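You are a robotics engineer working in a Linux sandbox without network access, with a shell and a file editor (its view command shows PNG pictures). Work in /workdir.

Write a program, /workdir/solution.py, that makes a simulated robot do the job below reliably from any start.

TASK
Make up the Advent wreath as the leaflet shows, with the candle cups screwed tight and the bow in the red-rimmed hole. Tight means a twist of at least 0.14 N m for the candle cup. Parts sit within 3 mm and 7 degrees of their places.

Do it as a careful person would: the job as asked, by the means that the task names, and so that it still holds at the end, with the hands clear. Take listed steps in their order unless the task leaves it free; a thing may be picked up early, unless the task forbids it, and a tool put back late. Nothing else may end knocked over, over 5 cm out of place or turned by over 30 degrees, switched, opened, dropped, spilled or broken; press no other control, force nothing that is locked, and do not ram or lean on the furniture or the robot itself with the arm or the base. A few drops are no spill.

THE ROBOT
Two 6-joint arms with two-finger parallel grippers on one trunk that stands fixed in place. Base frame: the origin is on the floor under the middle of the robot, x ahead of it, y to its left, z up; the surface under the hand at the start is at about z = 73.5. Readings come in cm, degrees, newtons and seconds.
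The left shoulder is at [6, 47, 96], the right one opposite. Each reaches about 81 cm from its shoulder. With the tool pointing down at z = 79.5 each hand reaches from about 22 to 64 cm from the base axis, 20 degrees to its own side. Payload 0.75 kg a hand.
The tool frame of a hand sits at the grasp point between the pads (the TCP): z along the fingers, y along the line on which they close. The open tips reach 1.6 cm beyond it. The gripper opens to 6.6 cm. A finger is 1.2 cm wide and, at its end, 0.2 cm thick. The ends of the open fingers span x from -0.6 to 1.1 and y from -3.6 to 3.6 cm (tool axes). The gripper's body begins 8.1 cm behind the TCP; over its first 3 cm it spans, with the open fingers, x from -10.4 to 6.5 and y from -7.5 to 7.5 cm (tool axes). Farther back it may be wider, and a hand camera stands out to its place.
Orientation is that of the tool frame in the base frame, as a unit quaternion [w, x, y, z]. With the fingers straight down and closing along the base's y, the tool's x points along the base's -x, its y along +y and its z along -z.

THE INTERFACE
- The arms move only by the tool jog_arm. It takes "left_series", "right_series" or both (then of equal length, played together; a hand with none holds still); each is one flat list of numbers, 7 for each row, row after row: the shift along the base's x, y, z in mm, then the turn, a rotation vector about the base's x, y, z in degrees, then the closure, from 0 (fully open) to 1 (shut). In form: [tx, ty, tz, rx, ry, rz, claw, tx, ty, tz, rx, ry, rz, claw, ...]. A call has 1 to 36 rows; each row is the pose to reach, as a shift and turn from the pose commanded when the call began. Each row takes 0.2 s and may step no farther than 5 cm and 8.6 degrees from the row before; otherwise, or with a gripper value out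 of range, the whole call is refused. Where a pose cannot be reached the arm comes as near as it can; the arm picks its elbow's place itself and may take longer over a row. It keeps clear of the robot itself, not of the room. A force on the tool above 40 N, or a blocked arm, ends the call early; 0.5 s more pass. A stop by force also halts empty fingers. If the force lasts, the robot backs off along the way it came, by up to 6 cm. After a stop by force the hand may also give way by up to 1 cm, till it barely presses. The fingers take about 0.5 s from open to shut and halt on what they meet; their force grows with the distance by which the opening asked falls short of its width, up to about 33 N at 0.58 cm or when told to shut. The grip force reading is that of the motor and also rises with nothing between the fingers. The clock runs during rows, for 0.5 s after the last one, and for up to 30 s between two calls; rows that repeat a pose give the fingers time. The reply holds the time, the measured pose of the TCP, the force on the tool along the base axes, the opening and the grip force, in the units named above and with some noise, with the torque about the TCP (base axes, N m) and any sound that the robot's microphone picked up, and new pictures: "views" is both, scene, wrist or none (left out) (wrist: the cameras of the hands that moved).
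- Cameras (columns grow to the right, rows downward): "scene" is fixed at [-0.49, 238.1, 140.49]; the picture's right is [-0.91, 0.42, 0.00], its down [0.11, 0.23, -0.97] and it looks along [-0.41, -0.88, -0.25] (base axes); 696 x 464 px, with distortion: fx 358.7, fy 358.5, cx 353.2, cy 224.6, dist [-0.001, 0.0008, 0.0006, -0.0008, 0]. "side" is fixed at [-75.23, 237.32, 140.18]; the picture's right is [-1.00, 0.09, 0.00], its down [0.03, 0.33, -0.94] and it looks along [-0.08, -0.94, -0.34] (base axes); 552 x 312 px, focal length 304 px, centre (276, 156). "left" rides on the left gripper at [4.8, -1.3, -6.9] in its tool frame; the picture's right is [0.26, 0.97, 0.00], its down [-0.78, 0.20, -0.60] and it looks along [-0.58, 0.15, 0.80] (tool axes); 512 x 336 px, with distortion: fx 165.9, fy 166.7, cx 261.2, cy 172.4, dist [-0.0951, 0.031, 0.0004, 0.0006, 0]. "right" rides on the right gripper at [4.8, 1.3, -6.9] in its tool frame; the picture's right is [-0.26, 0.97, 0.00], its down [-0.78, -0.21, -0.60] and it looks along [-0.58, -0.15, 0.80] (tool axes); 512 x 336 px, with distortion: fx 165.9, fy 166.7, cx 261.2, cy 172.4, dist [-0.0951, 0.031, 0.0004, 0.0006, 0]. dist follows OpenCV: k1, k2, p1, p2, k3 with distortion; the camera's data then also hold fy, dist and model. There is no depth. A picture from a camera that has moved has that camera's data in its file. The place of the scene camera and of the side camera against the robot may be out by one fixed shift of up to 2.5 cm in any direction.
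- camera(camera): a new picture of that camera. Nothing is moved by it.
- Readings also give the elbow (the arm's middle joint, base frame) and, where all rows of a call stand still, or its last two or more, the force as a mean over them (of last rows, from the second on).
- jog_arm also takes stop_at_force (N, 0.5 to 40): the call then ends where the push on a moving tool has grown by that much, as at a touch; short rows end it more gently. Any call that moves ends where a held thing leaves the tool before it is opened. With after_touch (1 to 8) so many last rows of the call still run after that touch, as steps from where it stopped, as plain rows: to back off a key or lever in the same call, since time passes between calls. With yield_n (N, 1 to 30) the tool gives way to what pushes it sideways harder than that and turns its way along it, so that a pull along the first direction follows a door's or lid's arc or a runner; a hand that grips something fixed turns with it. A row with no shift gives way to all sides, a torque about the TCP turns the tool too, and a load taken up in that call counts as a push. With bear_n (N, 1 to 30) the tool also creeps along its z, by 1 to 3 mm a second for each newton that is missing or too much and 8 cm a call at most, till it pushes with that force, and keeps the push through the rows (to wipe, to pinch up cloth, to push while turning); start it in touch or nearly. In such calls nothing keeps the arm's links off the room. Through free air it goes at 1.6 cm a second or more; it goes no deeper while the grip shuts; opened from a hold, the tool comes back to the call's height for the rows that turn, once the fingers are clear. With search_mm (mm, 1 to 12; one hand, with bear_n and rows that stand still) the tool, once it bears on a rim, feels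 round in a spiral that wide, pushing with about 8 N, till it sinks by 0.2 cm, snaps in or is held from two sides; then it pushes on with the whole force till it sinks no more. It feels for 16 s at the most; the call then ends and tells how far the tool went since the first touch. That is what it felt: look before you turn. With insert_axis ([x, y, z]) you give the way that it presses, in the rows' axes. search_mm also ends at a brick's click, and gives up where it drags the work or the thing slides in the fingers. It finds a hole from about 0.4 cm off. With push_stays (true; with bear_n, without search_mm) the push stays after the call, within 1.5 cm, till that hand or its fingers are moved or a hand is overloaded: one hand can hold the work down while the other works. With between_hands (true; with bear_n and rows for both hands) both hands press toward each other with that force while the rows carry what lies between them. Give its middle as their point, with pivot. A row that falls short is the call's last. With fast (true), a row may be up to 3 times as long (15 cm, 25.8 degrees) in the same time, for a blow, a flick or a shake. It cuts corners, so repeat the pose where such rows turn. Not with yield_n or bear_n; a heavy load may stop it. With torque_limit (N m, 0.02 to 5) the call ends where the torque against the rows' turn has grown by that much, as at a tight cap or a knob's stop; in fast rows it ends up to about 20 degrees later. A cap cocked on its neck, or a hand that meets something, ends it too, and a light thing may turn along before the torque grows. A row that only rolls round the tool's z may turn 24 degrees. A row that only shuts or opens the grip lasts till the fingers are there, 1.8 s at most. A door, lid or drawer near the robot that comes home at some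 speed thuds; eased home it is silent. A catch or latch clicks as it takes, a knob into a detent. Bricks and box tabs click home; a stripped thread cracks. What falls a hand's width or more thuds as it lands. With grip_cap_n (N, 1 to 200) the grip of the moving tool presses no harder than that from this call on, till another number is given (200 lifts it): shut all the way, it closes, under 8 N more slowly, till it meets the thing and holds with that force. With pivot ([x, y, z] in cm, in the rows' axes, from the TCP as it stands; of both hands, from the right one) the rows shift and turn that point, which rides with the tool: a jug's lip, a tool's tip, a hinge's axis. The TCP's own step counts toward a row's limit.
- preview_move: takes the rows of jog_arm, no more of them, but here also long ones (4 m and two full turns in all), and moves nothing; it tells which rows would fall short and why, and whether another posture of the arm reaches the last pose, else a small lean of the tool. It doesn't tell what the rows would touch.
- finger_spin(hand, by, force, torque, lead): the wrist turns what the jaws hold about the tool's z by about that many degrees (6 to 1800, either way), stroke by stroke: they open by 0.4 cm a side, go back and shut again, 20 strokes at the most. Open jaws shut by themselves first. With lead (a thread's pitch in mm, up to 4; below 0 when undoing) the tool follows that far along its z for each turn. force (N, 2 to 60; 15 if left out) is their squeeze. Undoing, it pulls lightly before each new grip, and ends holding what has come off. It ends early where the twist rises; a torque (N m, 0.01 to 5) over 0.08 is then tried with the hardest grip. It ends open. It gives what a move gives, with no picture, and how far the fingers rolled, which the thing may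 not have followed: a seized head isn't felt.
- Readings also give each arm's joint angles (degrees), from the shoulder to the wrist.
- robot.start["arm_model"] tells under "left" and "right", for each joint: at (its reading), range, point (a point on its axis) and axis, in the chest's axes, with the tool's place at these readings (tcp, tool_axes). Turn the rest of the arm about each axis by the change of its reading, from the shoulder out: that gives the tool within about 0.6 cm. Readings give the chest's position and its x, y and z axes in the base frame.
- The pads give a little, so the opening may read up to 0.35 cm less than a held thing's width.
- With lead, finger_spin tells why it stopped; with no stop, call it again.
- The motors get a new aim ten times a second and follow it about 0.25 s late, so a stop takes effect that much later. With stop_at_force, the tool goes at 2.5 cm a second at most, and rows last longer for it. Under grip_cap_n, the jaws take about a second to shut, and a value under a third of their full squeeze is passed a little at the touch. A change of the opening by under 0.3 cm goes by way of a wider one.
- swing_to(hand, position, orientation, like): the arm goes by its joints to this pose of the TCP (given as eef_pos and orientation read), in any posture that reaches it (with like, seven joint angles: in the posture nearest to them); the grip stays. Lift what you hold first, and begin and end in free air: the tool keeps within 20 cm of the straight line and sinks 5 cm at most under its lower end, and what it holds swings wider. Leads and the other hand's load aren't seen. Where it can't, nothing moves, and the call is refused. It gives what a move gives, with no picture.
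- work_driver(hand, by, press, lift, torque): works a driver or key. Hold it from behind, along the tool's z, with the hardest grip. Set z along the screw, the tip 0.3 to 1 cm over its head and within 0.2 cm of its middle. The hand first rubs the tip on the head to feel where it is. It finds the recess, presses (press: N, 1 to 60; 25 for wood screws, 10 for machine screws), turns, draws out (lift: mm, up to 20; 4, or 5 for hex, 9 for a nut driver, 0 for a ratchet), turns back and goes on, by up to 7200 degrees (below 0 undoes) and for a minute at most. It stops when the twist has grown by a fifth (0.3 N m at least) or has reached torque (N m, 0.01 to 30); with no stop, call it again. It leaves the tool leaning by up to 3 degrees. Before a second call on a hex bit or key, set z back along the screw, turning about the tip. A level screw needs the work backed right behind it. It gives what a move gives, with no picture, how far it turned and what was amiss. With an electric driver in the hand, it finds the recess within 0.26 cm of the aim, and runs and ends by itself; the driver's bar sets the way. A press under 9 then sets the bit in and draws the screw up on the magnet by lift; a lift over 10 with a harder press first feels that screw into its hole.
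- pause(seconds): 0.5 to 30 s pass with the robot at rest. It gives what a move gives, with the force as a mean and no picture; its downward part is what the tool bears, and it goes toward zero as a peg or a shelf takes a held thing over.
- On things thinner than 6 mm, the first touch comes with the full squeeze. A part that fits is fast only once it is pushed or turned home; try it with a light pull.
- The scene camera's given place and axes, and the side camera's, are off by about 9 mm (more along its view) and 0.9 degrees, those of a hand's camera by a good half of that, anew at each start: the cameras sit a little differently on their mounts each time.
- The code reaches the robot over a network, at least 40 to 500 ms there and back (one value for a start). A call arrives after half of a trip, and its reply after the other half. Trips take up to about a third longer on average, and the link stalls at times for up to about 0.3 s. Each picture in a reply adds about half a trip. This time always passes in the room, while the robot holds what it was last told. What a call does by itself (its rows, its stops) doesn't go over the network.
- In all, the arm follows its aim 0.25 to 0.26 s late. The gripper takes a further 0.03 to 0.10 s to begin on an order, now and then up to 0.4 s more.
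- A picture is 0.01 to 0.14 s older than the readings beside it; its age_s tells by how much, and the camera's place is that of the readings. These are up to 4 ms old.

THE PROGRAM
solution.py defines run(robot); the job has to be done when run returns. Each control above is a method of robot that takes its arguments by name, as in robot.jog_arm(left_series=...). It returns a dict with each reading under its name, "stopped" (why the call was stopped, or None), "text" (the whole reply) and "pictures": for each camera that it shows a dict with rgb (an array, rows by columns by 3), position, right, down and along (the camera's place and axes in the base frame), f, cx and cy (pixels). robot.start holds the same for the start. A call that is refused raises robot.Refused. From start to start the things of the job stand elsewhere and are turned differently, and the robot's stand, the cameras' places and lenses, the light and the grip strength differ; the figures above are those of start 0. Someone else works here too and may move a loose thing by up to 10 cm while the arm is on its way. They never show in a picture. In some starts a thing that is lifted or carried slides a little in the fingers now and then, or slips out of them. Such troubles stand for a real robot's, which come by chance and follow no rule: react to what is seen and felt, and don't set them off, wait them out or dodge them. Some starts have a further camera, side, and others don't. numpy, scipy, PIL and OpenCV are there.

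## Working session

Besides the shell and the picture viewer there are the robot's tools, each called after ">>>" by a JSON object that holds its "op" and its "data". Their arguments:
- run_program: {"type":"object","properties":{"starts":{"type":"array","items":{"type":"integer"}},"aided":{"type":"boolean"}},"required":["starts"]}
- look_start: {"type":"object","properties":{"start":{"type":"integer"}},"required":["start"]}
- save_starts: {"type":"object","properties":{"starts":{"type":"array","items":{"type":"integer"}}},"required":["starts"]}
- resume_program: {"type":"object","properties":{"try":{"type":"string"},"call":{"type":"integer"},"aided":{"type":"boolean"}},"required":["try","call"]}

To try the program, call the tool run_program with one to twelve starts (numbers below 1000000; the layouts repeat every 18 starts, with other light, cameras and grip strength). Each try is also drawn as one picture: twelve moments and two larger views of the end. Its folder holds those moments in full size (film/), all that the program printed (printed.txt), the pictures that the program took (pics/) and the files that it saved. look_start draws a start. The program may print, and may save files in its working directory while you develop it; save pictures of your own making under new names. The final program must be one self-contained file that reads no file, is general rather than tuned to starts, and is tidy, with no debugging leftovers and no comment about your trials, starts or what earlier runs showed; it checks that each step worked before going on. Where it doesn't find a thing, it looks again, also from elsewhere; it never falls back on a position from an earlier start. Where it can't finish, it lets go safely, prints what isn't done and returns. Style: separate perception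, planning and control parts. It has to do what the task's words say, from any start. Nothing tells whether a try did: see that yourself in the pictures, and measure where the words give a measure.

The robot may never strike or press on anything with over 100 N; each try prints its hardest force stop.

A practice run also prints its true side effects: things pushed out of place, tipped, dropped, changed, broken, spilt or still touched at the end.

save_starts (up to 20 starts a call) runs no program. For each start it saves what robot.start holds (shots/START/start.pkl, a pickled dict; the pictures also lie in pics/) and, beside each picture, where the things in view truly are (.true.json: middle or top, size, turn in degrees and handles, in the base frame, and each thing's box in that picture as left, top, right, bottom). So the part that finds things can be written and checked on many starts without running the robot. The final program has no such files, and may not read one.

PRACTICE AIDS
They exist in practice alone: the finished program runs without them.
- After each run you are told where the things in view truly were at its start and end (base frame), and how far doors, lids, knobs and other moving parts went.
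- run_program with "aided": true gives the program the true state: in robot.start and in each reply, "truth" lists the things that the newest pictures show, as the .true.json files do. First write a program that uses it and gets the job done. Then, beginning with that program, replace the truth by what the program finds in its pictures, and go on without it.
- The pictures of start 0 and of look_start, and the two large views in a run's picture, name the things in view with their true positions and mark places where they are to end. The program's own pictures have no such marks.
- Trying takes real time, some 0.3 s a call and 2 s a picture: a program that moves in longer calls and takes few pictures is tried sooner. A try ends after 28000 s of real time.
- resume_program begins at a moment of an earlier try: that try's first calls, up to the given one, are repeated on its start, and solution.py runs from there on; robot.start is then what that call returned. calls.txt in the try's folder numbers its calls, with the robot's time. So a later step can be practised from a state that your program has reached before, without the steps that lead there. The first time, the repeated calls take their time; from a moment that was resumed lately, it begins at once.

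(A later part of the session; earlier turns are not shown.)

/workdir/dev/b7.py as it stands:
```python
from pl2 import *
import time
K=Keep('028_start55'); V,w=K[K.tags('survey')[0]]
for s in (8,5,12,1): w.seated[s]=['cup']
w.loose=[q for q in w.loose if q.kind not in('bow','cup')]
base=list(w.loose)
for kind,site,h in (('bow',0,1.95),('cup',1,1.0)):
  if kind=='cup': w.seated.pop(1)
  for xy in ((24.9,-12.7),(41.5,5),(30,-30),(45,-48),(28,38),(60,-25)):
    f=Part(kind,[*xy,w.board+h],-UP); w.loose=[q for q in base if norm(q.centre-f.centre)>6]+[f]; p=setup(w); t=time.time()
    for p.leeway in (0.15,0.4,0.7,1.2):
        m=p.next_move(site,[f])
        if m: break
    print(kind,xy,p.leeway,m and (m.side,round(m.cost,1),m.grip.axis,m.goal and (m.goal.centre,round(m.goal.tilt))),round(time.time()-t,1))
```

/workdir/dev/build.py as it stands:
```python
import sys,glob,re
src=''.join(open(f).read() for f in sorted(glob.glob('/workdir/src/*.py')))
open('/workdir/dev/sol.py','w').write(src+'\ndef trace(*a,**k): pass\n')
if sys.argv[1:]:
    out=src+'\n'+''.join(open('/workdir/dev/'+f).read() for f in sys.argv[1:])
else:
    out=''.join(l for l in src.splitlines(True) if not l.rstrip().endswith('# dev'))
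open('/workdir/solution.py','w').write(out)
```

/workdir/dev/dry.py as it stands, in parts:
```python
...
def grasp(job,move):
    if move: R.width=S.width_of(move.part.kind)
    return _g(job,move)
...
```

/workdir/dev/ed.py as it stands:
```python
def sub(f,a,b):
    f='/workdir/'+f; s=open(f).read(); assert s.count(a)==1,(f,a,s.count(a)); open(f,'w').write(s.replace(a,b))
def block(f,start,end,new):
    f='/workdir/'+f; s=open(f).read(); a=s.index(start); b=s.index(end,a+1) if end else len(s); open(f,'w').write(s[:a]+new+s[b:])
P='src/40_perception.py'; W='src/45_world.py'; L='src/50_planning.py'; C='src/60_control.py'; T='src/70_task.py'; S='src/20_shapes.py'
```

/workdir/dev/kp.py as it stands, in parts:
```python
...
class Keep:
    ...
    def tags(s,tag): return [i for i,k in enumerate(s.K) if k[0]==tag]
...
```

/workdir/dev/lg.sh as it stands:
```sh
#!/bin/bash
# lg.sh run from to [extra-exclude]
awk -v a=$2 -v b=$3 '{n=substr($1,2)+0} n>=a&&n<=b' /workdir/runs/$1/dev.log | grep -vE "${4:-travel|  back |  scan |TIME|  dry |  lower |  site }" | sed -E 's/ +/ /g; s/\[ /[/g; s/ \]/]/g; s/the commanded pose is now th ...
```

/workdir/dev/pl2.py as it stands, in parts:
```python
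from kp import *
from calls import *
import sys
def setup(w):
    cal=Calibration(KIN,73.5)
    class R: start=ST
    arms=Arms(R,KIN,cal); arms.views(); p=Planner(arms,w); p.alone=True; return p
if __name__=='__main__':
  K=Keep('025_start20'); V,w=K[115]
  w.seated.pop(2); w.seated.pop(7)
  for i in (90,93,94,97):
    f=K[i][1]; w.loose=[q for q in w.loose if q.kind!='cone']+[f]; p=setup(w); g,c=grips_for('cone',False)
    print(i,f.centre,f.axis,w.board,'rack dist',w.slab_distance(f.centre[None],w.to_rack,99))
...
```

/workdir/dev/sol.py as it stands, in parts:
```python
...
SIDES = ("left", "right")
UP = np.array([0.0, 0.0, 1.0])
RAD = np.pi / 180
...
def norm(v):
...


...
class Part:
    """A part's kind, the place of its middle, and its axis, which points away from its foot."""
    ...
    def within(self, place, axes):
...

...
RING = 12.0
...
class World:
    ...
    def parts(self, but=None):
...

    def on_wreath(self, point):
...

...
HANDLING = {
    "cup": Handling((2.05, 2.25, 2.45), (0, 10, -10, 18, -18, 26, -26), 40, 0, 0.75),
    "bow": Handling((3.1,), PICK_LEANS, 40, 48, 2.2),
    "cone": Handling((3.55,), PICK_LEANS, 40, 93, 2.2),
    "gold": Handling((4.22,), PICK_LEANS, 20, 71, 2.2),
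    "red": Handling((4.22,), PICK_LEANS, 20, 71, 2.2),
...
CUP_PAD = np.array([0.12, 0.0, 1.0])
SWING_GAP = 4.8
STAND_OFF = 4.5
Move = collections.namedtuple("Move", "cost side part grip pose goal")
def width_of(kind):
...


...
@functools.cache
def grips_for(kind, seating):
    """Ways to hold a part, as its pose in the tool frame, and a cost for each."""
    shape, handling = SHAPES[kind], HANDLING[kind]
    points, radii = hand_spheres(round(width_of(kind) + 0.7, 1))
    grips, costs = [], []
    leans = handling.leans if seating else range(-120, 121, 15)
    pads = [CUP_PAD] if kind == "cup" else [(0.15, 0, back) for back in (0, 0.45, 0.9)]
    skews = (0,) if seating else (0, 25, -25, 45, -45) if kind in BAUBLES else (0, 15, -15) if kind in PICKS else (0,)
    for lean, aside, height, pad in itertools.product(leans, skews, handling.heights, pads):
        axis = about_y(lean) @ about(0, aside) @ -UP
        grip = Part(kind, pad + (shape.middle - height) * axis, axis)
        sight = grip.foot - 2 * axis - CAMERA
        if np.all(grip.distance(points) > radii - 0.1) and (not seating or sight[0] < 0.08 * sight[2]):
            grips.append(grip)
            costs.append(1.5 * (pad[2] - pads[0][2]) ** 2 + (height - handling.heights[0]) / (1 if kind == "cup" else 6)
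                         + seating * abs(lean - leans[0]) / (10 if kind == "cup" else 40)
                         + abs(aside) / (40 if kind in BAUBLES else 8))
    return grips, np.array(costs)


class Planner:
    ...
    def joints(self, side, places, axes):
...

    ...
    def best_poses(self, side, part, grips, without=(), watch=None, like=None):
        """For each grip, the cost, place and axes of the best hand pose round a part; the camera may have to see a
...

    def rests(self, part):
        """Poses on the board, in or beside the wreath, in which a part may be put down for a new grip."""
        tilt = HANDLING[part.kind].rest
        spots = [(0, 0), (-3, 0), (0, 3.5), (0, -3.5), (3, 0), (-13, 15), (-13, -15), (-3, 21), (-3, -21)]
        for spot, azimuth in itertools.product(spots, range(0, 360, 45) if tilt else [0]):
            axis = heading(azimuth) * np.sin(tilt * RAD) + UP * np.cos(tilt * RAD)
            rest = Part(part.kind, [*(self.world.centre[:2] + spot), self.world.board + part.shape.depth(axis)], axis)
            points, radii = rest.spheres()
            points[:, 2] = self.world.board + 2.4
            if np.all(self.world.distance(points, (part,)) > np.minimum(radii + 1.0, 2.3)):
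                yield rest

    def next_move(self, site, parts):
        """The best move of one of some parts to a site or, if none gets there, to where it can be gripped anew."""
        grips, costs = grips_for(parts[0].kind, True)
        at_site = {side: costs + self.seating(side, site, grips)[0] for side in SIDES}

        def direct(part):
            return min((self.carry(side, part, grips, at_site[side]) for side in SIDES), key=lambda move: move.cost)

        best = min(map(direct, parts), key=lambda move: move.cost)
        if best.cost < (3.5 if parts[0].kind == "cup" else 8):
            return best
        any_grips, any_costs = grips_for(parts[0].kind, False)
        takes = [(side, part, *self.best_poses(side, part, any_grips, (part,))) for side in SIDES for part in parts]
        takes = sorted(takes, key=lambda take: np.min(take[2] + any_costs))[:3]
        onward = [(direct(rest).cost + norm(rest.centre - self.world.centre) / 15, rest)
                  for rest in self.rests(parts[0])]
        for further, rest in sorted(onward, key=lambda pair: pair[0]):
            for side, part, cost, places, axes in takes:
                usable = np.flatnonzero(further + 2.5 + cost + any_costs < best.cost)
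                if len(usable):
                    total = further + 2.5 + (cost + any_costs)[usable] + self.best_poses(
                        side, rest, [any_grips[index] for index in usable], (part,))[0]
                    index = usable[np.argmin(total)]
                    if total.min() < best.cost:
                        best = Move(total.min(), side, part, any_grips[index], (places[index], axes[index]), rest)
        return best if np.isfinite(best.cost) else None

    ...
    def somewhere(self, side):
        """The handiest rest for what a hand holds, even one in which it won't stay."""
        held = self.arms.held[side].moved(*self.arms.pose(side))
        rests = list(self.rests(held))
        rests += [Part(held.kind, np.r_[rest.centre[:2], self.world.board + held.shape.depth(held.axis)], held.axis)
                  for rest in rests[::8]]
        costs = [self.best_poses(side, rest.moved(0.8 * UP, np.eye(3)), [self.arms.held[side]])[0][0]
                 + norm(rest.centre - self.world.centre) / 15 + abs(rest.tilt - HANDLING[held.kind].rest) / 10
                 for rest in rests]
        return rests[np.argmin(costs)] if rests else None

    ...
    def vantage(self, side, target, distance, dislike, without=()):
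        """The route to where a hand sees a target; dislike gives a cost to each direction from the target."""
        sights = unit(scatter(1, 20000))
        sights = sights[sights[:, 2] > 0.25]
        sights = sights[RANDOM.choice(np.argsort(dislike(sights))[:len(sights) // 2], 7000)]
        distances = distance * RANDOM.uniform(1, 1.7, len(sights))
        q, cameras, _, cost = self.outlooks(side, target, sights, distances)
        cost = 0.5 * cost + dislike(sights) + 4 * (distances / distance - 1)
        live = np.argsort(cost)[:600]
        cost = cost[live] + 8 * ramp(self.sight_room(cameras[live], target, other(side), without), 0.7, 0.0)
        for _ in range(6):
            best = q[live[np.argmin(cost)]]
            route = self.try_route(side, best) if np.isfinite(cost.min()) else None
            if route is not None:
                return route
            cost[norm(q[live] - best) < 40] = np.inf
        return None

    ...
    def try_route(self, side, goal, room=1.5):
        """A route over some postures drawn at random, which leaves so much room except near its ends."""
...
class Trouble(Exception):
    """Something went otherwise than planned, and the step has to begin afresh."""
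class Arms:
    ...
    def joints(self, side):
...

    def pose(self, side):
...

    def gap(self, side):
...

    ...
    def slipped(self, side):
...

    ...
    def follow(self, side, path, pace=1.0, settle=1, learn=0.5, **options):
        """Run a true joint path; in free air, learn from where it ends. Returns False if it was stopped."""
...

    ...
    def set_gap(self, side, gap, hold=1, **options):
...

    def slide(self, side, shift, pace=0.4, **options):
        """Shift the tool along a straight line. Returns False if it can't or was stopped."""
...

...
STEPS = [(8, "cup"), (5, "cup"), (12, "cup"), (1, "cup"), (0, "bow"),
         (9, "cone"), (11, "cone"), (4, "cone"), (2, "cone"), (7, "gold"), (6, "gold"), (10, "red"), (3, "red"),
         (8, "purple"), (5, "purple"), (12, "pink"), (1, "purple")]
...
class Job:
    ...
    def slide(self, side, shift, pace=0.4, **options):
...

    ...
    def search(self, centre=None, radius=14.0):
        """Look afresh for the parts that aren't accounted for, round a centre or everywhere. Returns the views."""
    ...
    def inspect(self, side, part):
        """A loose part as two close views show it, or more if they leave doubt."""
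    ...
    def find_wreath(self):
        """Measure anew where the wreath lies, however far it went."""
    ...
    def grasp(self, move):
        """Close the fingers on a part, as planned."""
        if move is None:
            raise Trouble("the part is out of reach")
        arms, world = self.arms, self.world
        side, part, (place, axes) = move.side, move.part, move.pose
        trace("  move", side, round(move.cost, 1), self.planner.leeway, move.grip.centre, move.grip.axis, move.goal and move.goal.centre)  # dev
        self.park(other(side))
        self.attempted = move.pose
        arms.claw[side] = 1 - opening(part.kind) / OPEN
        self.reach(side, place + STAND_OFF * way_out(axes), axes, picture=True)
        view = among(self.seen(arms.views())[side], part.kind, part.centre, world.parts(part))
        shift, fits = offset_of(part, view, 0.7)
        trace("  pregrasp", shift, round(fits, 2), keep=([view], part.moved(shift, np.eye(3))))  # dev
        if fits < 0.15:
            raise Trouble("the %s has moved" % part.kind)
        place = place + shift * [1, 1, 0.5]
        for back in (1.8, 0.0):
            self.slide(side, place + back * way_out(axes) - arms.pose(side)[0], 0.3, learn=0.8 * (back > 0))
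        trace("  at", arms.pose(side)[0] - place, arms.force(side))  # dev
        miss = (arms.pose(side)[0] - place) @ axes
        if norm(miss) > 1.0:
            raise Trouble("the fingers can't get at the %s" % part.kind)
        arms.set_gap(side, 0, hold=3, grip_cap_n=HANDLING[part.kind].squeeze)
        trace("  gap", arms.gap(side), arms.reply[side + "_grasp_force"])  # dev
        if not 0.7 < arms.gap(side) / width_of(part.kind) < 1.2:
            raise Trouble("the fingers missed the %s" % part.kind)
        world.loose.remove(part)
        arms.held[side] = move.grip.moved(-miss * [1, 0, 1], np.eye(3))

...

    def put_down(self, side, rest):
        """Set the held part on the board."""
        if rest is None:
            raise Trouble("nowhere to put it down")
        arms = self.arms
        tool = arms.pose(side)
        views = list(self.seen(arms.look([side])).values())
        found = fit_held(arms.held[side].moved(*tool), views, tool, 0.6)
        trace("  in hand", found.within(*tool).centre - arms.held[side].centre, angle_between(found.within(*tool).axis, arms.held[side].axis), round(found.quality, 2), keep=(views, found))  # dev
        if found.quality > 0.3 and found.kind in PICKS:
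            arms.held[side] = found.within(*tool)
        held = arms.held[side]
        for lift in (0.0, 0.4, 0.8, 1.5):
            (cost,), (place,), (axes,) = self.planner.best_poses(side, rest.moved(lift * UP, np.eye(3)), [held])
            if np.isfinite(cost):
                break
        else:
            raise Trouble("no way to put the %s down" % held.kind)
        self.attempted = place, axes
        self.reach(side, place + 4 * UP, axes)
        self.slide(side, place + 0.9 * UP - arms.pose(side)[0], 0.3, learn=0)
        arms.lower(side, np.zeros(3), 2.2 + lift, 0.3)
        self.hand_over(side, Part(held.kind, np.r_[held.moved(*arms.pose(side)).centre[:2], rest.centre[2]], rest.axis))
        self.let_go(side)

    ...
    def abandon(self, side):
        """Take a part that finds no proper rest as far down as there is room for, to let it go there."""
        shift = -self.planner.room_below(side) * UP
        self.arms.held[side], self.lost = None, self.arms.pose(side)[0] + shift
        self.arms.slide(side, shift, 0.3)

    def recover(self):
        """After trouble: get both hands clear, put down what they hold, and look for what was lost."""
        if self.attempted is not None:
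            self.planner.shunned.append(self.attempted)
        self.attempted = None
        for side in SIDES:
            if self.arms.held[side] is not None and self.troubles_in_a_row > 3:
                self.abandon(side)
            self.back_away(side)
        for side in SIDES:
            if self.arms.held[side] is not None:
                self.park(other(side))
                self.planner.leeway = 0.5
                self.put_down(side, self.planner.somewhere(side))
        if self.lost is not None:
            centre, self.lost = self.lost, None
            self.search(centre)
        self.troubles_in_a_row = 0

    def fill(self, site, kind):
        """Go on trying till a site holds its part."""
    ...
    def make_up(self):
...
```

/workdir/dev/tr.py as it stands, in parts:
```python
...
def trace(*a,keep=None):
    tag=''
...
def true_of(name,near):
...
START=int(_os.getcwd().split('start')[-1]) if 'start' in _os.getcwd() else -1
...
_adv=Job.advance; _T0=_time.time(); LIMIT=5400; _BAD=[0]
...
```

```bash
cd /workdir/dev; export OMP_NUM_THREADS=1; python3 - <<'E'
from ed import *
sub(L,'''    def rests(self, part):
        """Poses on the board, in or beside the wreath, in which a part may be put down for a new grip."""
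        tilt = HANDLING[part.kind].rest
''','''    def rests(self, part, tilt):
        """Poses on the board, in or beside the wreath, in which a part may be put down for a new grip."""
''')
sub(L,'''        """The best move of one of some parts to a site or, if none gets there, to where it can be gripped anew."""
''','''        """The best move of one of some parts to a site or, if none gets there, to where it can be gripped anew.
        What lies upside down is first set on its side."""
''')
sub(L,'''        onward = [(direct(rest).cost + norm(rest.centre - self.world.centre) / 15, rest)
                  for rest in self.rests(parts[0])]
''','''        onward = [(direct(rest).cost, rest) for rest in self.rests(parts[0], HANDLING[parts[0].kind].rest)]
        if all(part.tilt > 135 for part in parts):
            onward += [(tilt / 5, rest) for tilt in (60, 70, 80, 90) for rest in self.rests(parts[0], tilt)]
        onward = [(further + norm(rest.centre - self.world.centre) / 15, rest) for further, rest in onward]
''')
sub(L,'''        rests = list(self.rests(held))
''','''        rests = list(self.rests(held, HANDLING[held.kind].rest))
''')
E
python3 build.py tr.py; python3 b7.py
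```

```text
bow (24.9, -12.7) 0.15 ('right', np.float64(23.2), array([0.87, 0.  , 0.5 ]), (array([38.56,  5.56, 77.05]), 80)) 1.4
bow (41.5, 5) 1.2 None 4.3
bow (30, -30) 0.15 ('right', np.float64(23.4), array([0.87, 0.  , 0.5 ]), (array([38.56,  5.56, 77.05]), 80)) 1.3
bow (45, -48) 0.15 ('right', np.float64(21.6), array([0.87, 0.  , 0.5 ]), (array([41.56,  2.06, 77.05]), 80)) 1.5
bow (28, 38) 0.4 ('left', np.float64(26.6), array([0.84, 0.26, 0.48]), (array([28.56, 20.56, 76.99]), 70)) 2.5
bow (60, -25) 0.7 ('right', np.float64(29.2), array([0.87, 0.  , 0.5 ]), (array([41.56,  2.06, 77.05]), 80)) 3.8
cup (24.9, -12.7) 1.2 None 2.3
cup (41.5, 5) 1.2 None 2.2
cup (30, -30) 1.2 None 2.2
cup (45, -48) 1.2 None 2.2
cup (28, 38) 1.2 None 2.3
cup (60, -25) 1.2 None 2.2
```

```bash
cd /workdir; for r in runs/02[5678]_*; do grep -E "STEP|TROUBLE" $r/dev.log | awk -v r=$r '/STEP/{k=$4} /TROUBLE Tr/{ $1="";$2=""; print r, k, substr($0,1,100)}'; done | grep -v 028_start55 | sed -E 's/runs\///; s/in row [0-9]+ \((left|right) hand\)//; s/at [0-9]+ N.*//; s/; the command.*//' | awk '{r=$1; $1=""; c[$0]++; w[$0]=w[$0]" "r} END{for(k in c) print c[k],k,"|",substr(w[k],1,100)}' | sort -k2,2 -k1,1nr | sed 's/_start/:/g'; ls -d runs/02[5678]_* | wc -l
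```

```text
2  cone Trouble('the cone has moved') |  028:54 028:59
1  cone Trouble('no cone to be found') |  027:44
1  cone Trouble('the cone is no longer there') |  027:41
1  cone Trouble('the cone slipped out') |  028:56
8  cup Trouble('the cup is no longer there') |  027:52 027:52 027:53 028:54 028:61 028:63 028:64 028:70
4  cup Trouble('the part is out of reach') |  027:52 027:52 027:52 027:52
1  cup Trouble("the cup can't be put in as it is held") |  028:54
1  cup Trouble("the fingers can't get round the cup") |  027:47
1  cup Trouble('the cup has moved') |  027:53
1  cup Trouble('the fingers missed the cup') |  028:58
2  gold Trouble('no way to move the left arm') |  028:70 028:88
1  gold Trouble("the fingers can't get at the gold") |  027:47
1  gold Trouble('the gold is no longer there') |  028:64
1  purple Trouble('no way to move the left arm') |  028:61
1  purple Trouble('the fingers missed the purple') |  028:56
4  red Trouble('the red has moved') |  027:37 027:40 027:53 028:64
1  red Trouble("the red can't be put in as it is held") |  028:59
1  red Trouble('the red is no longer there') |  027:37
48
```

```bash
cd /workdir/dev; export OMP_NUM_THREADS=1; python3 - <<'E'
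from ed import *
sub(L,'''            onward += [(tilt / 5, rest) for tilt in (60, 70, 80, 90) for rest in self.rests(parts[0], tilt)]
''','''            onward += [(tilt / 4, rest) for tilt in (70, 80, 90, 105, 130) for rest in self.rests(parts[0], tilt)]
''')
sub(L,'''    for lean, aside, height, pad in itertools.product(leans, skews, handling.heights, pads):
''','''    heights = handling.heights + (CUP_BOSS,) * (kind == "cup" and not seating)
    for lean, aside, height, pad in itertools.product(leans, skews, heights, pads):
''')
sub(L,'''            costs.append(1.5 * (pad[2] - pads[0][2]) ** 2 + (height - handling.heights[0]) / (1 if kind == "cup" else 6)
''','''            costs.append(1.5 * (pad[2] - pads[0][2]) ** 2 + abs(height - heights[0]) / (1 if kind == "cup" else 6)
''')
sub(L,'''SWING_GAP = 4.8
''','''CUP_BOSS = 0.25
SWING_GAP = 4.8
''')
E
python3 build.py tr.py; python3 b7.py; python3 - <<'E'
from sol import *
np.set_printoptions(precision=2,suppress=True)
g,c=grips_for('cup',False)
for x,k in zip(g,c):
    h=(CUP_PAD-x.foot)@x.axis
    if h<1: print(round(h,2),x.axis,round(k,2))
E
```

```text
bow (24.9, -12.7) 0.15 ('right', np.float64(27.2), array([0.87, 0.  , 0.5 ]), (array([38.56,  5.56, 77.05]), 80)) 1.4
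bow (41.5, 5) 1.2 None 4.8
bow (30, -30) 0.15 ('right', np.float64(27.4), array([0.87, 0.  , 0.5 ]), (array([38.56,  5.56, 77.05]), 80)) 1.3
bow (45, -48) 0.15 ('right', np.float64(25.6), array([0.87, 0.  , 0.5 ]), (array([41.56,  2.06, 77.05]), 80)) 1.5
bow (28, 38) 0.4 ('left', np.float64(30.1), array([0.84, 0.26, 0.48]), (array([28.56, 20.56, 76.99]), 70)) 2.4
bow (60, -25) 0.7 ('right', np.float64(33.2), array([0.87, 0.  , 0.5 ]), (array([41.56,  2.06, 77.05]), 80)) 4.3
cup (24.9, -12.7) 1.2 None 2.8
cup (41.5, 5) 1.2 None 2.7
cup (30, -30) 1.2 None 2.8
cup (45, -48) 1.2 None 2.8
cup (28, 38) 1.2 None 2.8
cup (60, -25) 1.2 None 2.7
0.25 [ 1.  0. -0.] 1.8
```

```bash
cd /workdir/dev; export OMP_NUM_THREADS=1; python3 - <<'E'
from ed import *
sub(L,'''def grips_for(kind, seating):
    """Ways to hold a part, as its pose in the tool frame, and a cost for each."""
''','''def grips_for(kind, seating, upended=False):
    """Ways to hold a part, as its pose in the tool frame, and a cost for each."""
''')
sub(L,'''    leans = handling.leans if seating else range(-120, 121, 15)
''','''    leans = handling.leans if seating else range(105, 256, 15) if upended else range(-120, 121, 15)
    heights = (CUP_BOSS,) if upended and kind == "cup" else handling.heights
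''')
sub(L,'''    heights = handling.heights + (CUP_BOSS,) * (kind == "cup" and not seating)
''','')
sub(L,'''abs(height - heights[0])''','''(height - heights[0])''')
sub(L,'''        any_grips, any_costs = grips_for(parts[0].kind, False)
''','''        upended = all(part.tilt > 135 for part in parts)
        any_grips, any_costs = grips_for(parts[0].kind, False, upended)
''')
sub(L,'''        if all(part.tilt > 135 for part in parts):
''','''        if upended:
''')
sub(L,'CUP_BOSS = 0.25','CUP_BOSS = 0.15')
E
python3 build.py tr.py; python3 b7.py; python3 - <<'E'
from sol import *
np.set_printoptions(precision=2,suppress=True)
g,c=grips_for('cup',False,True)
for x,k in zip(g,c):
    h=(CUP_PAD-x.foot)@x.axis
    if h<1: print(round(h,2),x.axis,round(k,2))
E
```

```text
bow (24.9, -12.7) 0.15 ('right', np.float64(24.9), array([-0.71,  0.  ,  0.71]), (array([41.56,  9.06, 77.05]), 80)) 2.8
bow (41.5, 5) 0.15 ('left', np.float64(27.2), array([-0.5 ,  0.  ,  0.87]), (array([41.56,  2.06, 77.08]), 90)) 3.1
bow (30, -30) 0.15 ('right', np.float64(24.5), array([-0.71,  0.  ,  0.71]), (array([41.56,  9.06, 77.05]), 80)) 2.2
bow (45, -48) 0.15 ('right', np.float64(23.8), array([-0.71,  0.  ,  0.71]), (array([41.56,  9.06, 77.05]), 80)) 2.5
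bow (28, 38) 0.15 ('left', np.float64(23.8), array([-0.71,  0.  ,  0.71]), (array([44.56,  5.56, 77.05]), 80)) 2.0
bow (60, -25) 0.15 ('right', np.float64(27.5), array([-0.5 ,  0.  ,  0.87]), (array([41.56,  9.06, 77.08]), 90)) 2.1
cup (24.9, -12.7) 0.15 ('left', np.float64(27.8), array([0.71, 0.  , 0.71]), (array([28.56, 20.56, 76.3 ]), 90)) 1.5
cup (41.5, 5) 0.15 ('left', np.float64(27.2), array([0.71, 0.  , 0.71]), (array([28.56, 20.56, 76.3 ]), 90)) 1.5
cup (30, -30) 0.15 ('right', np.float64(28.5), array([0.71, 0.  , 0.71]), (array([28.56, -9.44, 76.3 ]), 90)) 1.0
cup (45, -48) 0.15 ('right', np.float64(28.2), array([0.71, 0.  , 0.71]), (array([28.56, -9.44, 76.3 ]), 90)) 1.1
cup (28, 38) 0.15 ('left', np.float64(27.6), array([0.71, 0.  , 0.71]), (array([28.56, 20.56, 76.3 ]), 90)) 1.1
cup (60, -25) 0.15 ('right', np.float64(28.2), array([0.71, 0.  , 0.71]), (array([28.56, -9.44, 76.3 ]), 90)) 1.0
0.15 [-0.5   0.    0.87] 0.0
0.15 [-0.26  0.    0.97] 0.0
0.15 [-0.  0.  1.] 0.0
0.15 [0.26 0.   0.97] 0.0
0.15 [0.71 0.   0.71] 0.0
```

```bash
cd /workdir/dev; export OMP_NUM_THREADS=1; cat > b8.py <<'E'
from pl2 import *
K=Keep('028_start55'); V,w=K[K.tags('survey')[0]]
for s in (8,5,12,1): w.seated[s]=['cup']
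w.loose=[q for q in w.loose if q.kind not in('bow','cup')]
base=list(w.loose)
for kind,h in (('bow',1.95),('cup',1.0)):
  G,c=grips_for(kind,False,True); p=setup(w)
  lean=np.array([round(np.arctan2(-g.axis[0],-g.axis[2])/RAD)%360 for g in G]); L=sorted(set(lean))
  fmt=lambda cost:' '.join('%5.1f'%min(cost[lean==l]) for l in L)
  print(kind,' '*22,' '.join('%5d'%l for l in L))
  for xy in ((24.9,-12.7),(41.5,5),(30,-30),(45,-48),(28.5,20.5),(60,-25)):
    f=Part(kind,[*xy,w.board+h],-UP); w.loose=[q for q in base if norm(q.centre-f.centre)>6]+[f]
    print('  take %-18s'%(xy,),fmt(np.min([p.best_poses(s,f,G,(f,))[0] for s in SIDES],0)+c))
  w.loose=base
  for tilt in (48,55,62,70,80,90):
    for name,sel in (('in',lambda r:norm(r.centre-w.centre)<6),('out',lambda r:norm(r.centre-w.centre)>6)):
      R=[r for r in p.rests(f,tilt) if sel(r)]
      print('  put %3d %-15s'%(tilt,name),fmt(np.min([p.best_poses(s,r,G)[0] for s in SIDES for r in R[::2]],0)))
E
time python3 b8.py
```

```text
bow                          105   120   135   150   165   180   195   210   225   240   255
  take (24.9, -12.7)        inf   inf   1.1   0.5   0.3   0.3   0.6   0.6   1.0   4.1   inf
  take (41.5, 5)            inf   inf   inf   0.5   0.4   0.3   0.3   0.6   4.0   inf   inf
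  take (30, -30)            inf   inf   0.7   0.3   0.3   1.0   0.5   0.8   1.1   4.3   inf
  take (45, -48)            inf   inf   0.0   0.0   0.0   0.0   0.1   0.3   0.5   1.3   inf
  take (28.5, 20.5)         inf   inf   0.8   0.5   0.3   0.6   0.5   0.7   1.0   4.4   inf
  take (60, -25)            inf   inf   inf   0.8   0.4   3.4   0.3   0.8   3.9   inf   inf
  put  48 in                0.8   inf   inf   inf   inf   inf   inf   inf   inf   inf   inf
  put  48 out               1.1   inf   inf   inf   inf   inf   inf   inf   inf   inf   inf
  put  55 in                0.6   inf   inf   inf   inf   inf   inf   inf   inf   inf   3.7
  put  55 out               0.6   inf   inf   inf   inf   inf   inf   inf   inf   inf   1.5
  put  62 in                0.4   0.8   inf   inf   inf   inf   inf   inf   inf   inf   0.9
  put  62 out               0.4   1.2   inf   inf   inf   inf   inf   inf   inf   inf   0.3
  put  70 in                0.3   0.5   inf   inf   inf   inf   inf   inf   inf   3.1   0.3
  put  70 out               0.1   0.5   3.7   inf   inf   inf   inf   inf   inf   0.8   0.1
  put  80 in                0.1   0.4   0.6   inf   inf   inf   inf   inf   inf   0.4   0.1
  put  80 out               0.0   0.1   0.6   inf   inf   inf   inf   inf   2.8   0.3   0.0
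  put  90 in                0.0   0.1   0.5   1.1   inf   inf   inf   inf   0.9   0.1   0.0
  put  90 out               0.0   0.1   0.4   0.8   inf   inf   inf   inf   0.5   0.1   0.0
cup                          150   165   180   195   225
  take (24.9, -12.7)        0.0   0.0   0.0   0.2   0.4
  take (41.5, 5)            0.2   0.1   0.0   0.0   0.4
  take (30, -30)            0.0   0.0   0.5   0.2   0.7
  take (45, -48)            0.0   0.0   0.0   0.1   0.4
  take (28.5, 20.5)         0.0   0.0   0.1   0.1   0.6
  take (60, -25)            0.3   0.1   0.4   0.0   0.4
  put  48 in                inf   inf   inf   inf   inf
  put  48 out               inf   inf   inf   inf   inf
  put  55 in                inf   inf   inf   inf   inf
  put  55 out               inf   inf   inf   inf   inf
  put  62 in                inf   inf   inf   inf   inf
  put  62 out               inf   inf   inf   inf   inf
  put  70 in                inf   inf   inf   inf   inf
  put  70 out               inf   inf   inf   inf   inf
  put  80 in                inf   inf   inf   inf   inf
  put  80 out               inf   inf   inf   inf   inf
  put  90 in                inf   inf   inf   inf   inf
  put  90 out               4.3   inf   inf   inf   0.6
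real	0m9.622s
user	0m9.170s
sys	0m0.377s
```

```bash
cd /workdir/dev; export OMP_NUM_THREADS=1; python3 - <<'E'
from ed import *
sub(L,'range(105, 256, 15) if upended','range(120, 246, 5) if upended')
sub(L,'''(tilt / 4, rest) for tilt in (70, 80, 90, 105, 130)''','''(tilt / 1.5, rest) for tilt in (65, 72, 80, 90, 105)''')
sub(T,'''    def put_down(self, side, rest):
        """Set the held part on the board."""
        if rest is None:
            raise Trouble("nowhere to put it down")
        arms = self.arms
        tool = arms.pose(side)
''','''    def in_hand(self, side):
        """Look at the held part, and note how a pick has shifted. Returns how well the picture shows that part."""
        arms = self.arms
        tool = arms.pose(side)
''')
sub(T,'''            arms.held[side] = found.within(*tool)
        held = arms.held[side]
''','''            arms.held[side] = found.within(*tool)
        return found.quality

    def put_down(self, side, rest):
        """Set the held part on the board."""
        if rest is None:
            raise Trouble("nowhere to put it down")
        self.in_hand(side)
        arms, held = self.arms, self.arms.held[side]
''')
sub(T,'''            if self.arms.held[side] is not None and self.troubles_in_a_row > 3:
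                self.abandon(side)
''','''            holds = self.arms.held[side] is not None and not self.arms.slipped(side)
            if holds and (self.troubles_in_a_row > 3 or self.in_hand(side) < 0.05):
                self.abandon(side)
''')
sub(T,'''        """Take a part that finds no proper rest as far down as there is room for, to let it go there."""
''','''        """Take what finds no proper rest, or isn't the part any more, as far down as there is room for, to let it go
        there."""
''')
sub(T,'''            centre, self.lost = self.lost, None
            self.search(centre)
''','''            centre, self.lost = self.lost, None
            if self.world.on_wreath(centre):
                self.find_wreath()
            self.search(centre)
''')
sub(T,'''        if not 0.7 < arms.gap(side) / width_of(part.kind) < 1.2:''','''        if not 0.62 < arms.gap(side) / width_of(part.kind) < 1.2:''')
E
python3 build.py tr.py; python3 b7.py; for r in 61 70 88; do n=$(grep "no way to move" ../runs/028_start$r/dev.log | head -1 | sed -E 's/\[([0-9]+)\].*/\1/'); echo == $r $n; W=170 bash lg.sh 028_start$r $((n-7)) $((n+3)) "TIME|  dry "; done
```

```text
bow (24.9, -12.7) 0.15 ('right', np.float64(55.9), array([-0.71,  0.  ,  0.71]), (array([41.56,  9.06, 76.99]), 72)) 4.4
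bow (41.5, 5) 0.15 ('left', np.float64(64.7), array([-0.5 ,  0.  ,  0.87]), (array([41.56,  2.06, 77.08]), 90)) 6.0
bow (30, -30) 0.15 ('right', np.float64(53.4), array([-0.77,  0.  ,  0.64]), (array([41.56,  9.06, 76.99]), 72)) 3.5
bow (45, -48) 0.15 ('right', np.float64(53.0), array([-0.77,  0.  ,  0.64]), (array([41.56,  9.06, 76.99]), 72)) 4.1
bow (28, 38) 0.15 ('left', np.float64(54.2), array([-0.77,  0.  ,  0.64]), (array([41.56,  2.06, 76.99]), 72)) 3.4
bow (60, -25) 0.15 ('right', np.float64(60.1), array([-0.64,  0.  ,  0.77]), (array([41.56,  9.06, 77.05]), 80)) 3.2
cup (24.9, -12.7) 0.15 ('right', np.float64(59.4), array([0.82, 0.  , 0.57]), (array([28.56, -9.44, 76.5 ]), 80)) 1.6
cup (41.5, 5) 0.15 ('left', np.float64(64.7), array([0.71, 0.  , 0.71]), (array([28.56, 20.56, 76.3 ]), 90)) 1.9
cup (30, -30) 0.15 ('right', np.float64(59.6), array([0.82, 0.  , 0.57]), (array([28.56, -9.44, 76.5 ]), 80)) 1.1
cup (45, -48) 0.15 ('right', np.float64(59.4), array([0.82, 0.  , 0.57]), (array([28.56, -9.44, 76.5 ]), 80)) 1.1
cup (28, 38) 0.15 ('left', np.float64(58.5), array([0.82, 0.  , 0.57]), (array([28.56, 20.56, 76.5 ]), 80)) 1.2
cup (60, -25) 0.15 ('right', np.float64(59.3), array([0.82, 0.  , 0.57]), (array([28.56, -9.44, 76.5 ]), 80)) 1.1
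== 61 895
[888] in [1.36 -0.19 -20.46] [0.9 -6.1 7.5] 
[889] in [1.84 -0.11 -20.41] [0.2 -1.7 7.3] 
[893] confirm [0. 0.08 0.15] 0.85 None None #105
[893] STEP 1 purple 
[895] travel right 2 [27. -21. 118. 0. 83. 27.] [-0.3 -0.2 0.1 0.1 0.2 -0.5] 
[895] TROUBLE Trouble('no way to move the left arm') 
[896] STEP 1 purple 
[898] travel left 2 [2. 54. 50. 37. 91. -12.] [-0.4 -1. 1.1 -0.1 -1. -0.1] 
== 70 710
[703] travel right 1 [-15. 46. 79. 2. 106. 3.] [-0.1 -0.1 0.2 -0.3 -0.5 0.3] 
[703] inspect gold [34.57 -47.44 76.43] [0.04 0.11 -0.02] 71 0.74 #78
[703] move right 1.00 0.15 [0.15 0. 0.45] [-0.71 0. -0.71] None 
[704] travel right 1 [1. 25. 112. -3. 70. -5.] [0.2 0.2 -0.1 0. -0.1 -0.1] 
[704] pregrasp [-0.02 -0.15 0.02] 0.73 #79
[706] at [-0.05 -0.06 0.02] [1.7 0.4 2.9] 
[707] gap 2.98 19.50 
[710] travel right 2 [50. 57. 51. -45. 81. 106.] [0.2 0.2 -0.4 0.4 0.1 -0.5] 
[710] TROUBLE Trouble('no way to move the left arm') 
[712] in hand [-0.01 -0.01 -0.33] 1.57 0.79 #80
[713] travel right 1 [37. 54. 59. 25. 85. 23.] [-0.1 -0.3 0.3 -0.6 -0.2 0.5] 
== 88 706
[699] travel right 1 [26. 17. 119. -26. 64. -135.] [0.7 0.6 -0.7 0.4 0.6 0.7] 
[699] inspect gold [34.51 -47.53 76.47] [-0.14 0.17 0.11] 69 0.81 #70
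[699] move right 3.00 0.15 [0.15 0. 0.9] [-0.71 0. -0.71] None 
[700] travel right 1 [8. 24. 113. -11. 69. 15.] [0.1 -0.2 0.3 0.1 -0.2 0.1] 
[700] pregrasp [-0.03 -0.13 0.04] 0.68 #71
[702] at [0. -0.04 0.02] [-0.9 -0.1 2.5] 
[703] gap 3.07 18.90 
[706] travel right 2 [51. 55. 53. -45. 81. 107.] [0.2 -0.2 0.3 0.3 0.3 0.1] 
[706] TROUBLE Trouble('no way to move the left arm') 
[708] in hand [-0.07 -0.03 -0.18] 1.19 0.78 #72
[709] travel right 1 [40. 56. 51. 17. 92. 39.] [-0.2 -0.3 0.4 -0.4 -0.3 -0.] 
```

```bash
cd /workdir/dev; export OMP_NUM_THREADS=1; python3 - <<'E'
from ed import *
sub(L,'''            onward += [(tilt / 1.5, rest) for tilt in (65, 72, 80, 90, 105) for rest in self.rests(parts[0], tilt)]
''','''            onward += [(tilt / 1.5, rest) for tilt in (65, 72, 80, 90, 105) for rest in self.rests(parts[0], tilt)
                       if tilt < 75 or norm(rest.centre - self.world.centre) > RING]
''')
sub(L,'''        for _ in range(6):
            best = q[live[np.argmin(cost)]]
            route = self.try_route(side, best) if np.isfinite(cost.min()) else None
''','''        for room in np.repeat([1.5, 1.0, 0.7], 5):
            best = q[live[np.argmin(cost)]]
            route = self.try_route(side, best, room) if np.isfinite(cost.min()) else None
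''')
E
cat > m1.py <<'E'

_RNG=np.random.default_rng(START); _DROPS=[0]
def force_move(job,part,tilt,upended,inside=None):
    pl=job.planner; pl.alone=True; pl.leeway=0.3; G,c=grips_for(part.kind,False,upended); best=None
    rests=list(pl.rests(part,tilt)); 
    if inside is not None: rests=[r for r in rests if (norm(r.centre-job.world.centre)<RING)==inside]
    for side in SIDES:
        cost,places,axes=pl.best_poses(side,part,G,(part,)); ok=np.flatnonzero(np.isfinite(cost))
        if not len(ok): continue
        for rest in rests:
            total=(cost+c)[ok]+pl.best_poses(side,rest,[G[i] for i in ok],(part,))[0]; i=ok[total.argmin()]
            if np.isfinite(total.min()) and (best is None or total.min()<best.cost): best=Move(total.min(),side,part,G[i],(places[i],axes[i]),rest)
    pl.alone=False; return best
def mess(job,kind,stages):
    w=job.world; near=w.centre
    for tilts,upended,inside in stages:
        for attempt in range(3):
            try:
                if job.troubles_in_a_row: job.recover()
                part=min([p for p in w.loose if p.kind==kind],key=lambda p:norm(p.centre-near))
                side=min(SIDES,key=lambda s:norm(job.kinematics[s].shoulder-part.centre))
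                part=job.inspect(side,part); trace('MESS',kind,round(part.tilt),true_of(kind,part.centre))
                move=None
                for t in tilts:
                    move=move or force_move(job,part,t,upended,inside)
                trace('MESS move',move and move.goal.tilt)
                job.grasp(move); job.slide(move.side,5*UP,0.25); job.put_down(move.side,move.goal); near=move.goal.centre; break
            except job.troubles as t: trace('MESS TROUBLE',repr(t)); job.troubles_in_a_row+=1
def exp(job):
    global STEPS
    mode=START%2
    if mode==0:
        fill=job.fill; done=set()
        def fill2(site,kind):
            if (site,kind) not in done:
                done.add((site,kind)); inside=bool(START//2%2)
                if (site,kind)==(1,'cup'): mess(job,'cup',[((105,100,95),False,None),((180,),True,inside)])
                if kind=='bow': mess(job,'bow',[((150,135,120,110),False,inside)])
                if (site,kind)==(12,'pink'): mess(job,'pink',[((90,),False,False)])
            fill(site,kind)
        job.fill=fill2
    else:
        travel=job.travel; dropped=collections.Counter()
        def travel2(side,route,picture=False):
            held=job.arms.held[side]
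            if held is not None and route is not None and _DROPS[0]<6 and _RNG.uniform()<0.22:
                arms=job.arms; q=arms.joints(side); share=_RNG.uniform(0.1,1); k=_RNG.integers(len(route)); _DROPS[0]+=1
                way=[q,*route]; arms.follow(side,[*route[:k],way[k]+share*(way[k+1]-way[k])],0.7)
                trace('DROP',held.kind,arms.pose(side)[0]); arms.set_gap(side,arms.gap(side)+1,hold=3); arms.set_gap(side,0,hold=2); route=route[k:]
            travel(side,route,picture)
        job.travel=travel2
    job.make_up()
def _advance(job,site,kind):
    if _time.time()-_T0>LIMIT or _BAD[0]>=26: raise Enough
    trace('TIME',round(_time.time()-_T0),round(job.arms.reply['time']),'cpu',round(_time.process_time()))
    try: return _adv(job,site,kind)
    except job.troubles[:2]: _BAD[0]+=1; raise
    except Exception: _BAD[0]+=6; trace('CRASH',_tb.format_exc()); raise Trouble('crash')
Job.advance=_advance
E
python3 build.py tr.py m1.py; python3 b7.py | cut -c1-150 | head -3; cat dry.py | head -60
```

```text
bow (24.9, -12.7) 0.15 ('right', np.float64(55.9), array([-0.71,  0.  ,  0.71]), (array([41.56,  9.06, 76.99]), 72)) 4.7
bow (41.5, 5) 0.15 ('left', np.float64(65.7), array([-0.55, -0.26,  0.79]), (array([28.56, 20.56, 77.05]), 80)) 5.1
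bow (30, -30) 0.15 ('right', np.float64(53.4), array([-0.77,  0.  ,  0.64]), (array([41.56,  9.06, 76.99]), 72)) 3.3
"""smoke test of solution.py (dev build) on a perfect kinematic robot with stubbed perception: python3 dry.py START [kept run]"""
import sys,os,pickle,importlib.util,numpy as np
K=int(sys.argv[1]); run=sys.argv[2] if len(sys.argv)>2 else '022_start3'
d=f'/tmp/w/dry_start{K}'; os.makedirs(d,exist_ok=True)
import kp; kept=kp.Keep(run); V0,W0=kept[kept.tags('survey')[0]]
os.chdir(d); spec=importlib.util.spec_from_file_location('S','/workdir/solution.py'); S=importlib.util.module_from_spec(spec); spec.loader.exec_module(S)
ST=pickle.load(open('/workdir/shots/0/start.pkl','rb'))
class Robot:
    class Refused(Exception): pass
    def __init__(s):
        s.start=ST; ST['time']=0; s.kin={k:S.Kinematics(ST,k) for k in S.SIDES}; s.q={k:np.array(ST[k+'_joint angles'])[S.Kinematics.MOVING] for k in S.SIDES}; s.gap=dict.fromkeys(S.SIDES,6.6); s.t=0; s.spun=0
    def jog_arm(s,views=None,**kw):
        r={'time':s.t,'stopped':None,'text':'','pictures':{}}
        for k in S.SIDES:
            ser=kw.get(k+'_series')
            if ser:
                rows=np.reshape(ser,(-1,7)); assert len(rows)<=36; p,a=s.kin[k].forward(s.q[k]); prev=np.zeros(7); s.t+=0.2*len(rows)+0.5
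                for row in rows:
                    assert S.norm(row[:3]-prev[:3])<=50 and S.norm(S.turn_vector(S.turn(row[3:6])@S.turn(prev[3:6]).T))<=8.6,(row,prev); prev=row
                    q=s.kin[k].inverse(p+row[:3]/10,S.turn(row[3:6])@a,s.q[k]); s.q[k]=s.q[k] if q is None else q
                s.gap[k]=max(6.6*(1-row[6]),s.width*(row[6]==1))
                if 'torque_limit' in kw:
                    s.spun+=abs(row[5])
                if views: r['pictures'][k]=ST['pictures'][k]
                if 'search_mm' in kw: s.q[k]=s.kin[k].inverse(p-0.45*S.UP,a,s.q[k])
            p,a=s.kin[k].forward(s.q[k]); r[k+'_eef_pos']=list(p); r[k+'_joint angles']=list(np.insert(s.q[k],2,0)); r[k+'_finger_gap']=s.gap[k]; r[k+'_grasp_force']=20
            r[k+'_wrist_force']=[0,0,3.]; r[k+'_wrist_torque']=[0,0,0.13+min(max(s.spun-1080,0)*0.01,0.35)]
        return r
    width=0
R=Robot()
S.Arms.SAG=np.zeros(2); S.Arms.DEAD_BAND=np.zeros(6); S.Arms.LOADED_BAND=0; S.Calibration.joint_error=lambda s,side,q:0*q
def survey(job,views):
    w=S.World.__new__(S.World); w.__dict__.update(W0.__dict__); w.loose=[S.Part(p.kind,p.centre,p.axis,p.quality) for p in W0.loose]
    job.world=w; job.planner=S.Planner(job.arms,w); job.optics={k:S.Optics(*v) for k,v in kept.optics.items()}
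    V=job.arms.views(); job.open_views={k:S.prepared(V[k],job.optics[k]) for k in V}; [job.arms.follow(k,[job.homes[k]]) for k in S.SIDES]
S.Job.survey=survey; S.Job.calibrate=lambda job:[]
def fit_resting(kind,views,near,world,*a,**k):
    p=min((p for p in world.loose if p.kind==kind),key=lambda p:S.norm(p.centre-near)); R.spun=0; return S.Part(kind,p.centre,p.axis,0.8)
S.fit_resting=fit_resting; S.offset_of=lambda *a,**k:(np.zeros(3),0.9); S.fit_held=lambda e,*a,**k:e; S.fit_wreath=lambda *a,**k:(np.zeros(3),0.0)
S.fit_seated=lambda seat,*a,**k:seat; S.detect=lambda *a,**k:[]
_g=S.Job.grasp
def grasp(job,move):
    if move: R.width=S.width_of(move.part.kind)
    return _g(job,move)
S.Job.grasp=grasp
if os.path.exists('/workdir/dev/dry_more.py'): exec(open('/workdir/dev/dry_more.py').read())
S.run(R); print('sim time',round(R.t)); print(d+'/dev.log')
```

```bash
cd /workdir/dev; export OMP_NUM_THREADS=1; ls dry_more.py 2>/dev/null; (timeout 500 python3 dry.py 102 028_start54 > /tmp/w/d1.txt 2>&1 &  timeout 500 python3 dry.py 101 028_start54 > /tmp/w/d2.txt 2>&1; wait); tail -5 /tmp/w/d1.txt /tmp/w/d2.txt | cut -c1-200; grep -E "MESS|TROUBLE|CRASH|move |Error" /tmp/w/dry_start102/dev.log | cut -c1-150| head -50; grep -E "DROP|TROUBLE|CRASH|Error" /tmp/w/dry_start101/dev.log | cut -c1-150 | head
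```

```text
[4]   move left 2.80 0.15 [0.24 0.   0.78] [ 0.5   0.   -0.87] [41.33 -4.98 76.77] 
[29]   move right 0.00 0.15 [0.12 0.   0.75] [ 0.  0. -1.] None 
[155]   move left 2.00 0.15 [0.04 0.   0.76] [-0.31  0.   -0.95] None 
[284]   move left 2.80 0.15 [0.24 0.   0.78] [ 0.5   0.   -0.87] [41.33 -4.98 76.77] 
[308]   move right 0.00 0.15 [0.12 0.   0.75] [ 0.  0. -1.] None 
[435] MESS cup 0 None 
[435] MESS move 105.00 
[435]   move left 1.60 0.30 [-0.1   0.    0.88] [-0.87  0.   -0.5 ] [28.33 10.02 76.01] 
[460] MESS cup 105 None 
[460] MESS move 180.00 
[460]   move left 1.50 0.30 [-1.26  0.    2.65] [-0.64  0.    0.77] [38.33 -4.98 75.47] 
[487]   move right 63.40 0.15 [1.88 0.   2.23] [0.82 0.   0.57] [ 38.33 -25.98  76.57] 
[511]   move right 3.30 0.15 [-0.06  0.    0.82] [-0.71  0.   -0.71] [44.33 -4.98 76.77] 
[534]   move right 0.00 0.15 [0.12 0.   0.75] [ 0.  0. -1.] None 
[661] MESS bow 0 None 
[661] MESS move None 
[661] MESS TROUBLE Trouble('the part is out of reach') 
[664] MESS bow 0 None 
[664] MESS move None 
[664] MESS TROUBLE Trouble('the part is out of reach') 
[667] MESS bow 0 None 
[667] MESS move None 
[667] MESS TROUBLE Trouble('the part is out of reach') 
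[670]   move right 1.50 0.15 [0.09 0.   0.37] [-0.62  0.   -0.79] None 
[694]   move right 5.50 0.15 [0.19 0.   0.93] [-0.79  0.   -0.62] None 
[719]   move right 5.60 0.15 [0.2  0.   0.92] [-0.92  0.   -0.39] None 
[742]   move right 10.90 0.15 [0.1  0.01 0.9 ] [ 0.97 -0.26 -0.  ] [41.33 -4.98 76.  ] 
[766]   move left 3.70 0.15 [0.2  0.   0.92] [-0.92  0.   -0.39] None 
[790]   move right 11.40 0.15 [ 0.1  -0.01  0.89] [0.93 0.26 0.25] [38.33 -4.98 76.  ] 
[815]   move left 2.70 0.15 [0.2  0.   0.92] [-0.92  0.   -0.39] None 
[838]   move right 1.90 0.15 [0.15 0.   0.45] [-0.71  0.   -0.71] None 
[861]   move right 1.90 0.15 [0.15 0.   0.9 ] [-0.71  0.   -0.71] None 
[884]   move right 2.30 0.15 [0.15 0.   0.9 ] [-0.79  0.   -0.62] None 
[906]   move right 9.00 0.15 [0.15 0.   0.9 ] [-0.5   0.71 -0.5 ] [41.33 -1.48 76.07] 
[931]   move left 2.30 0.15 [0.15 0.   0.9 ] [-0.79  0.   -0.62] None 
[955]   move left 3.80 0.15 [ 0.41  0.   -0.97] [ 0.26  0.   -0.97] [38.33 -4.98 80.97] 
[982]   move right 0.70 0.15 [-0.56  0.   -0.71] [-0.71  0.   -0.71] None 
[1007]   move left 0.60 0.15 [-0.27  0.   -0.91] [-0.42  0.   -0.91] None 
[1034] MESS pink 0 None 
[1034] MESS move 90.00 
[1034]   move left 3.60 0.30 [-0.82  0.    0.64] [-0.97  0.   -0.26] [38.33 16.02 75.52] 
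[1060]   move left 7.50 0.15 [-0.82  0.    0.64] [-0.97  0.   -0.26] [38.33 16.02 80.97] 
[1084]   move left 0.70 0.15 [-0.42  0.   -0.82] [-0.57  0.   -0.82] None 
[1112]   move left 0.70 0.15 [-0.56  0.   -0.71] [-0.71  0.   -0.71] None 
[671]   TROUBLE Trouble("the cup won't get tight") 
[970]   TROUBLE Trouble("the cup won't get tight") 
[1310] DROP gold [53.64 -9.07 84.47] 
[1486] DROP purple [ 59.03  13.76 101.85] tail: option used in invalid context -- 5
```

```bash
cd /workdir/dev; export OMP_NUM_THREADS=1; sed -i "s/mess(job,'bow',\[((150,135,120,110),False,inside)\])/mess(job,'bow',[((48,),False,True)]*(min(p.tilt for p in job.world.loose if p.kind=='bow')<30)+[((150,135,120,110),False,inside)])/; s/_RNG.uniform()<0.22/_RNG.uniform()<0.3/" m1.py; python3 build.py tr.py m1.py; timeout 500 python3 dry.py 102 028_start54 > /tmp/w/d1.txt 2>&1; grep -E "MESS|TROUBLE|CRASH|Error" /tmp/w/dry_start102/dev.log | cut -c1-150| head -20; rm -rf src_029; cp -r ../src src_029; rm /tmp/w/bows.pkl; df -h /workdir /tmp | cat
```

```text
[435] MESS cup 0 None 
[435] MESS move 105.00 
[460] MESS cup 105 None 
[460] MESS move 180.00 
TypeError: can't multiply sequence by non-int of type 'numpy.bool'
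Filesystem      Size  Used Avail Use% Mounted on
/dev/vda        252G   11G   71G  13% /
/dev/vda        252G   11G   71G  13% /
```

```bash
cd /workdir/dev; export OMP_NUM_THREADS=1; sed -i "s/\*(min(p.tilt for p in job.world.loose if p.kind=='bow')<30)/*int(min(p.tilt for p in job.world.loose if p.kind=='bow')<30)/" m1.py; python3 build.py tr.py m1.py; timeout 500 python3 dry.py 102 028_start54 > /tmp/w/d1.txt 2>&1; grep -E "MESS|TROUBLE|CRASH|Error" /tmp/w/dry_start102/dev.log | cut -c1-150| head -20; cat /tmp/w/d1.txt | tail -n 4
```

```text
[435] MESS cup 0 None 
[435] MESS move 105.00 
[460] MESS cup 105 None 
[460] MESS move 180.00 
[661] MESS bow 0 None 
[661] MESS move 48.00 
[684] MESS bow 48 None 
[684] MESS move 135.00 
[1102] MESS pink 0 None 
[1102] MESS move 90.00 
The wreath is made up.
sim time 2419
/tmp/w/dry_start102/dev.log
```

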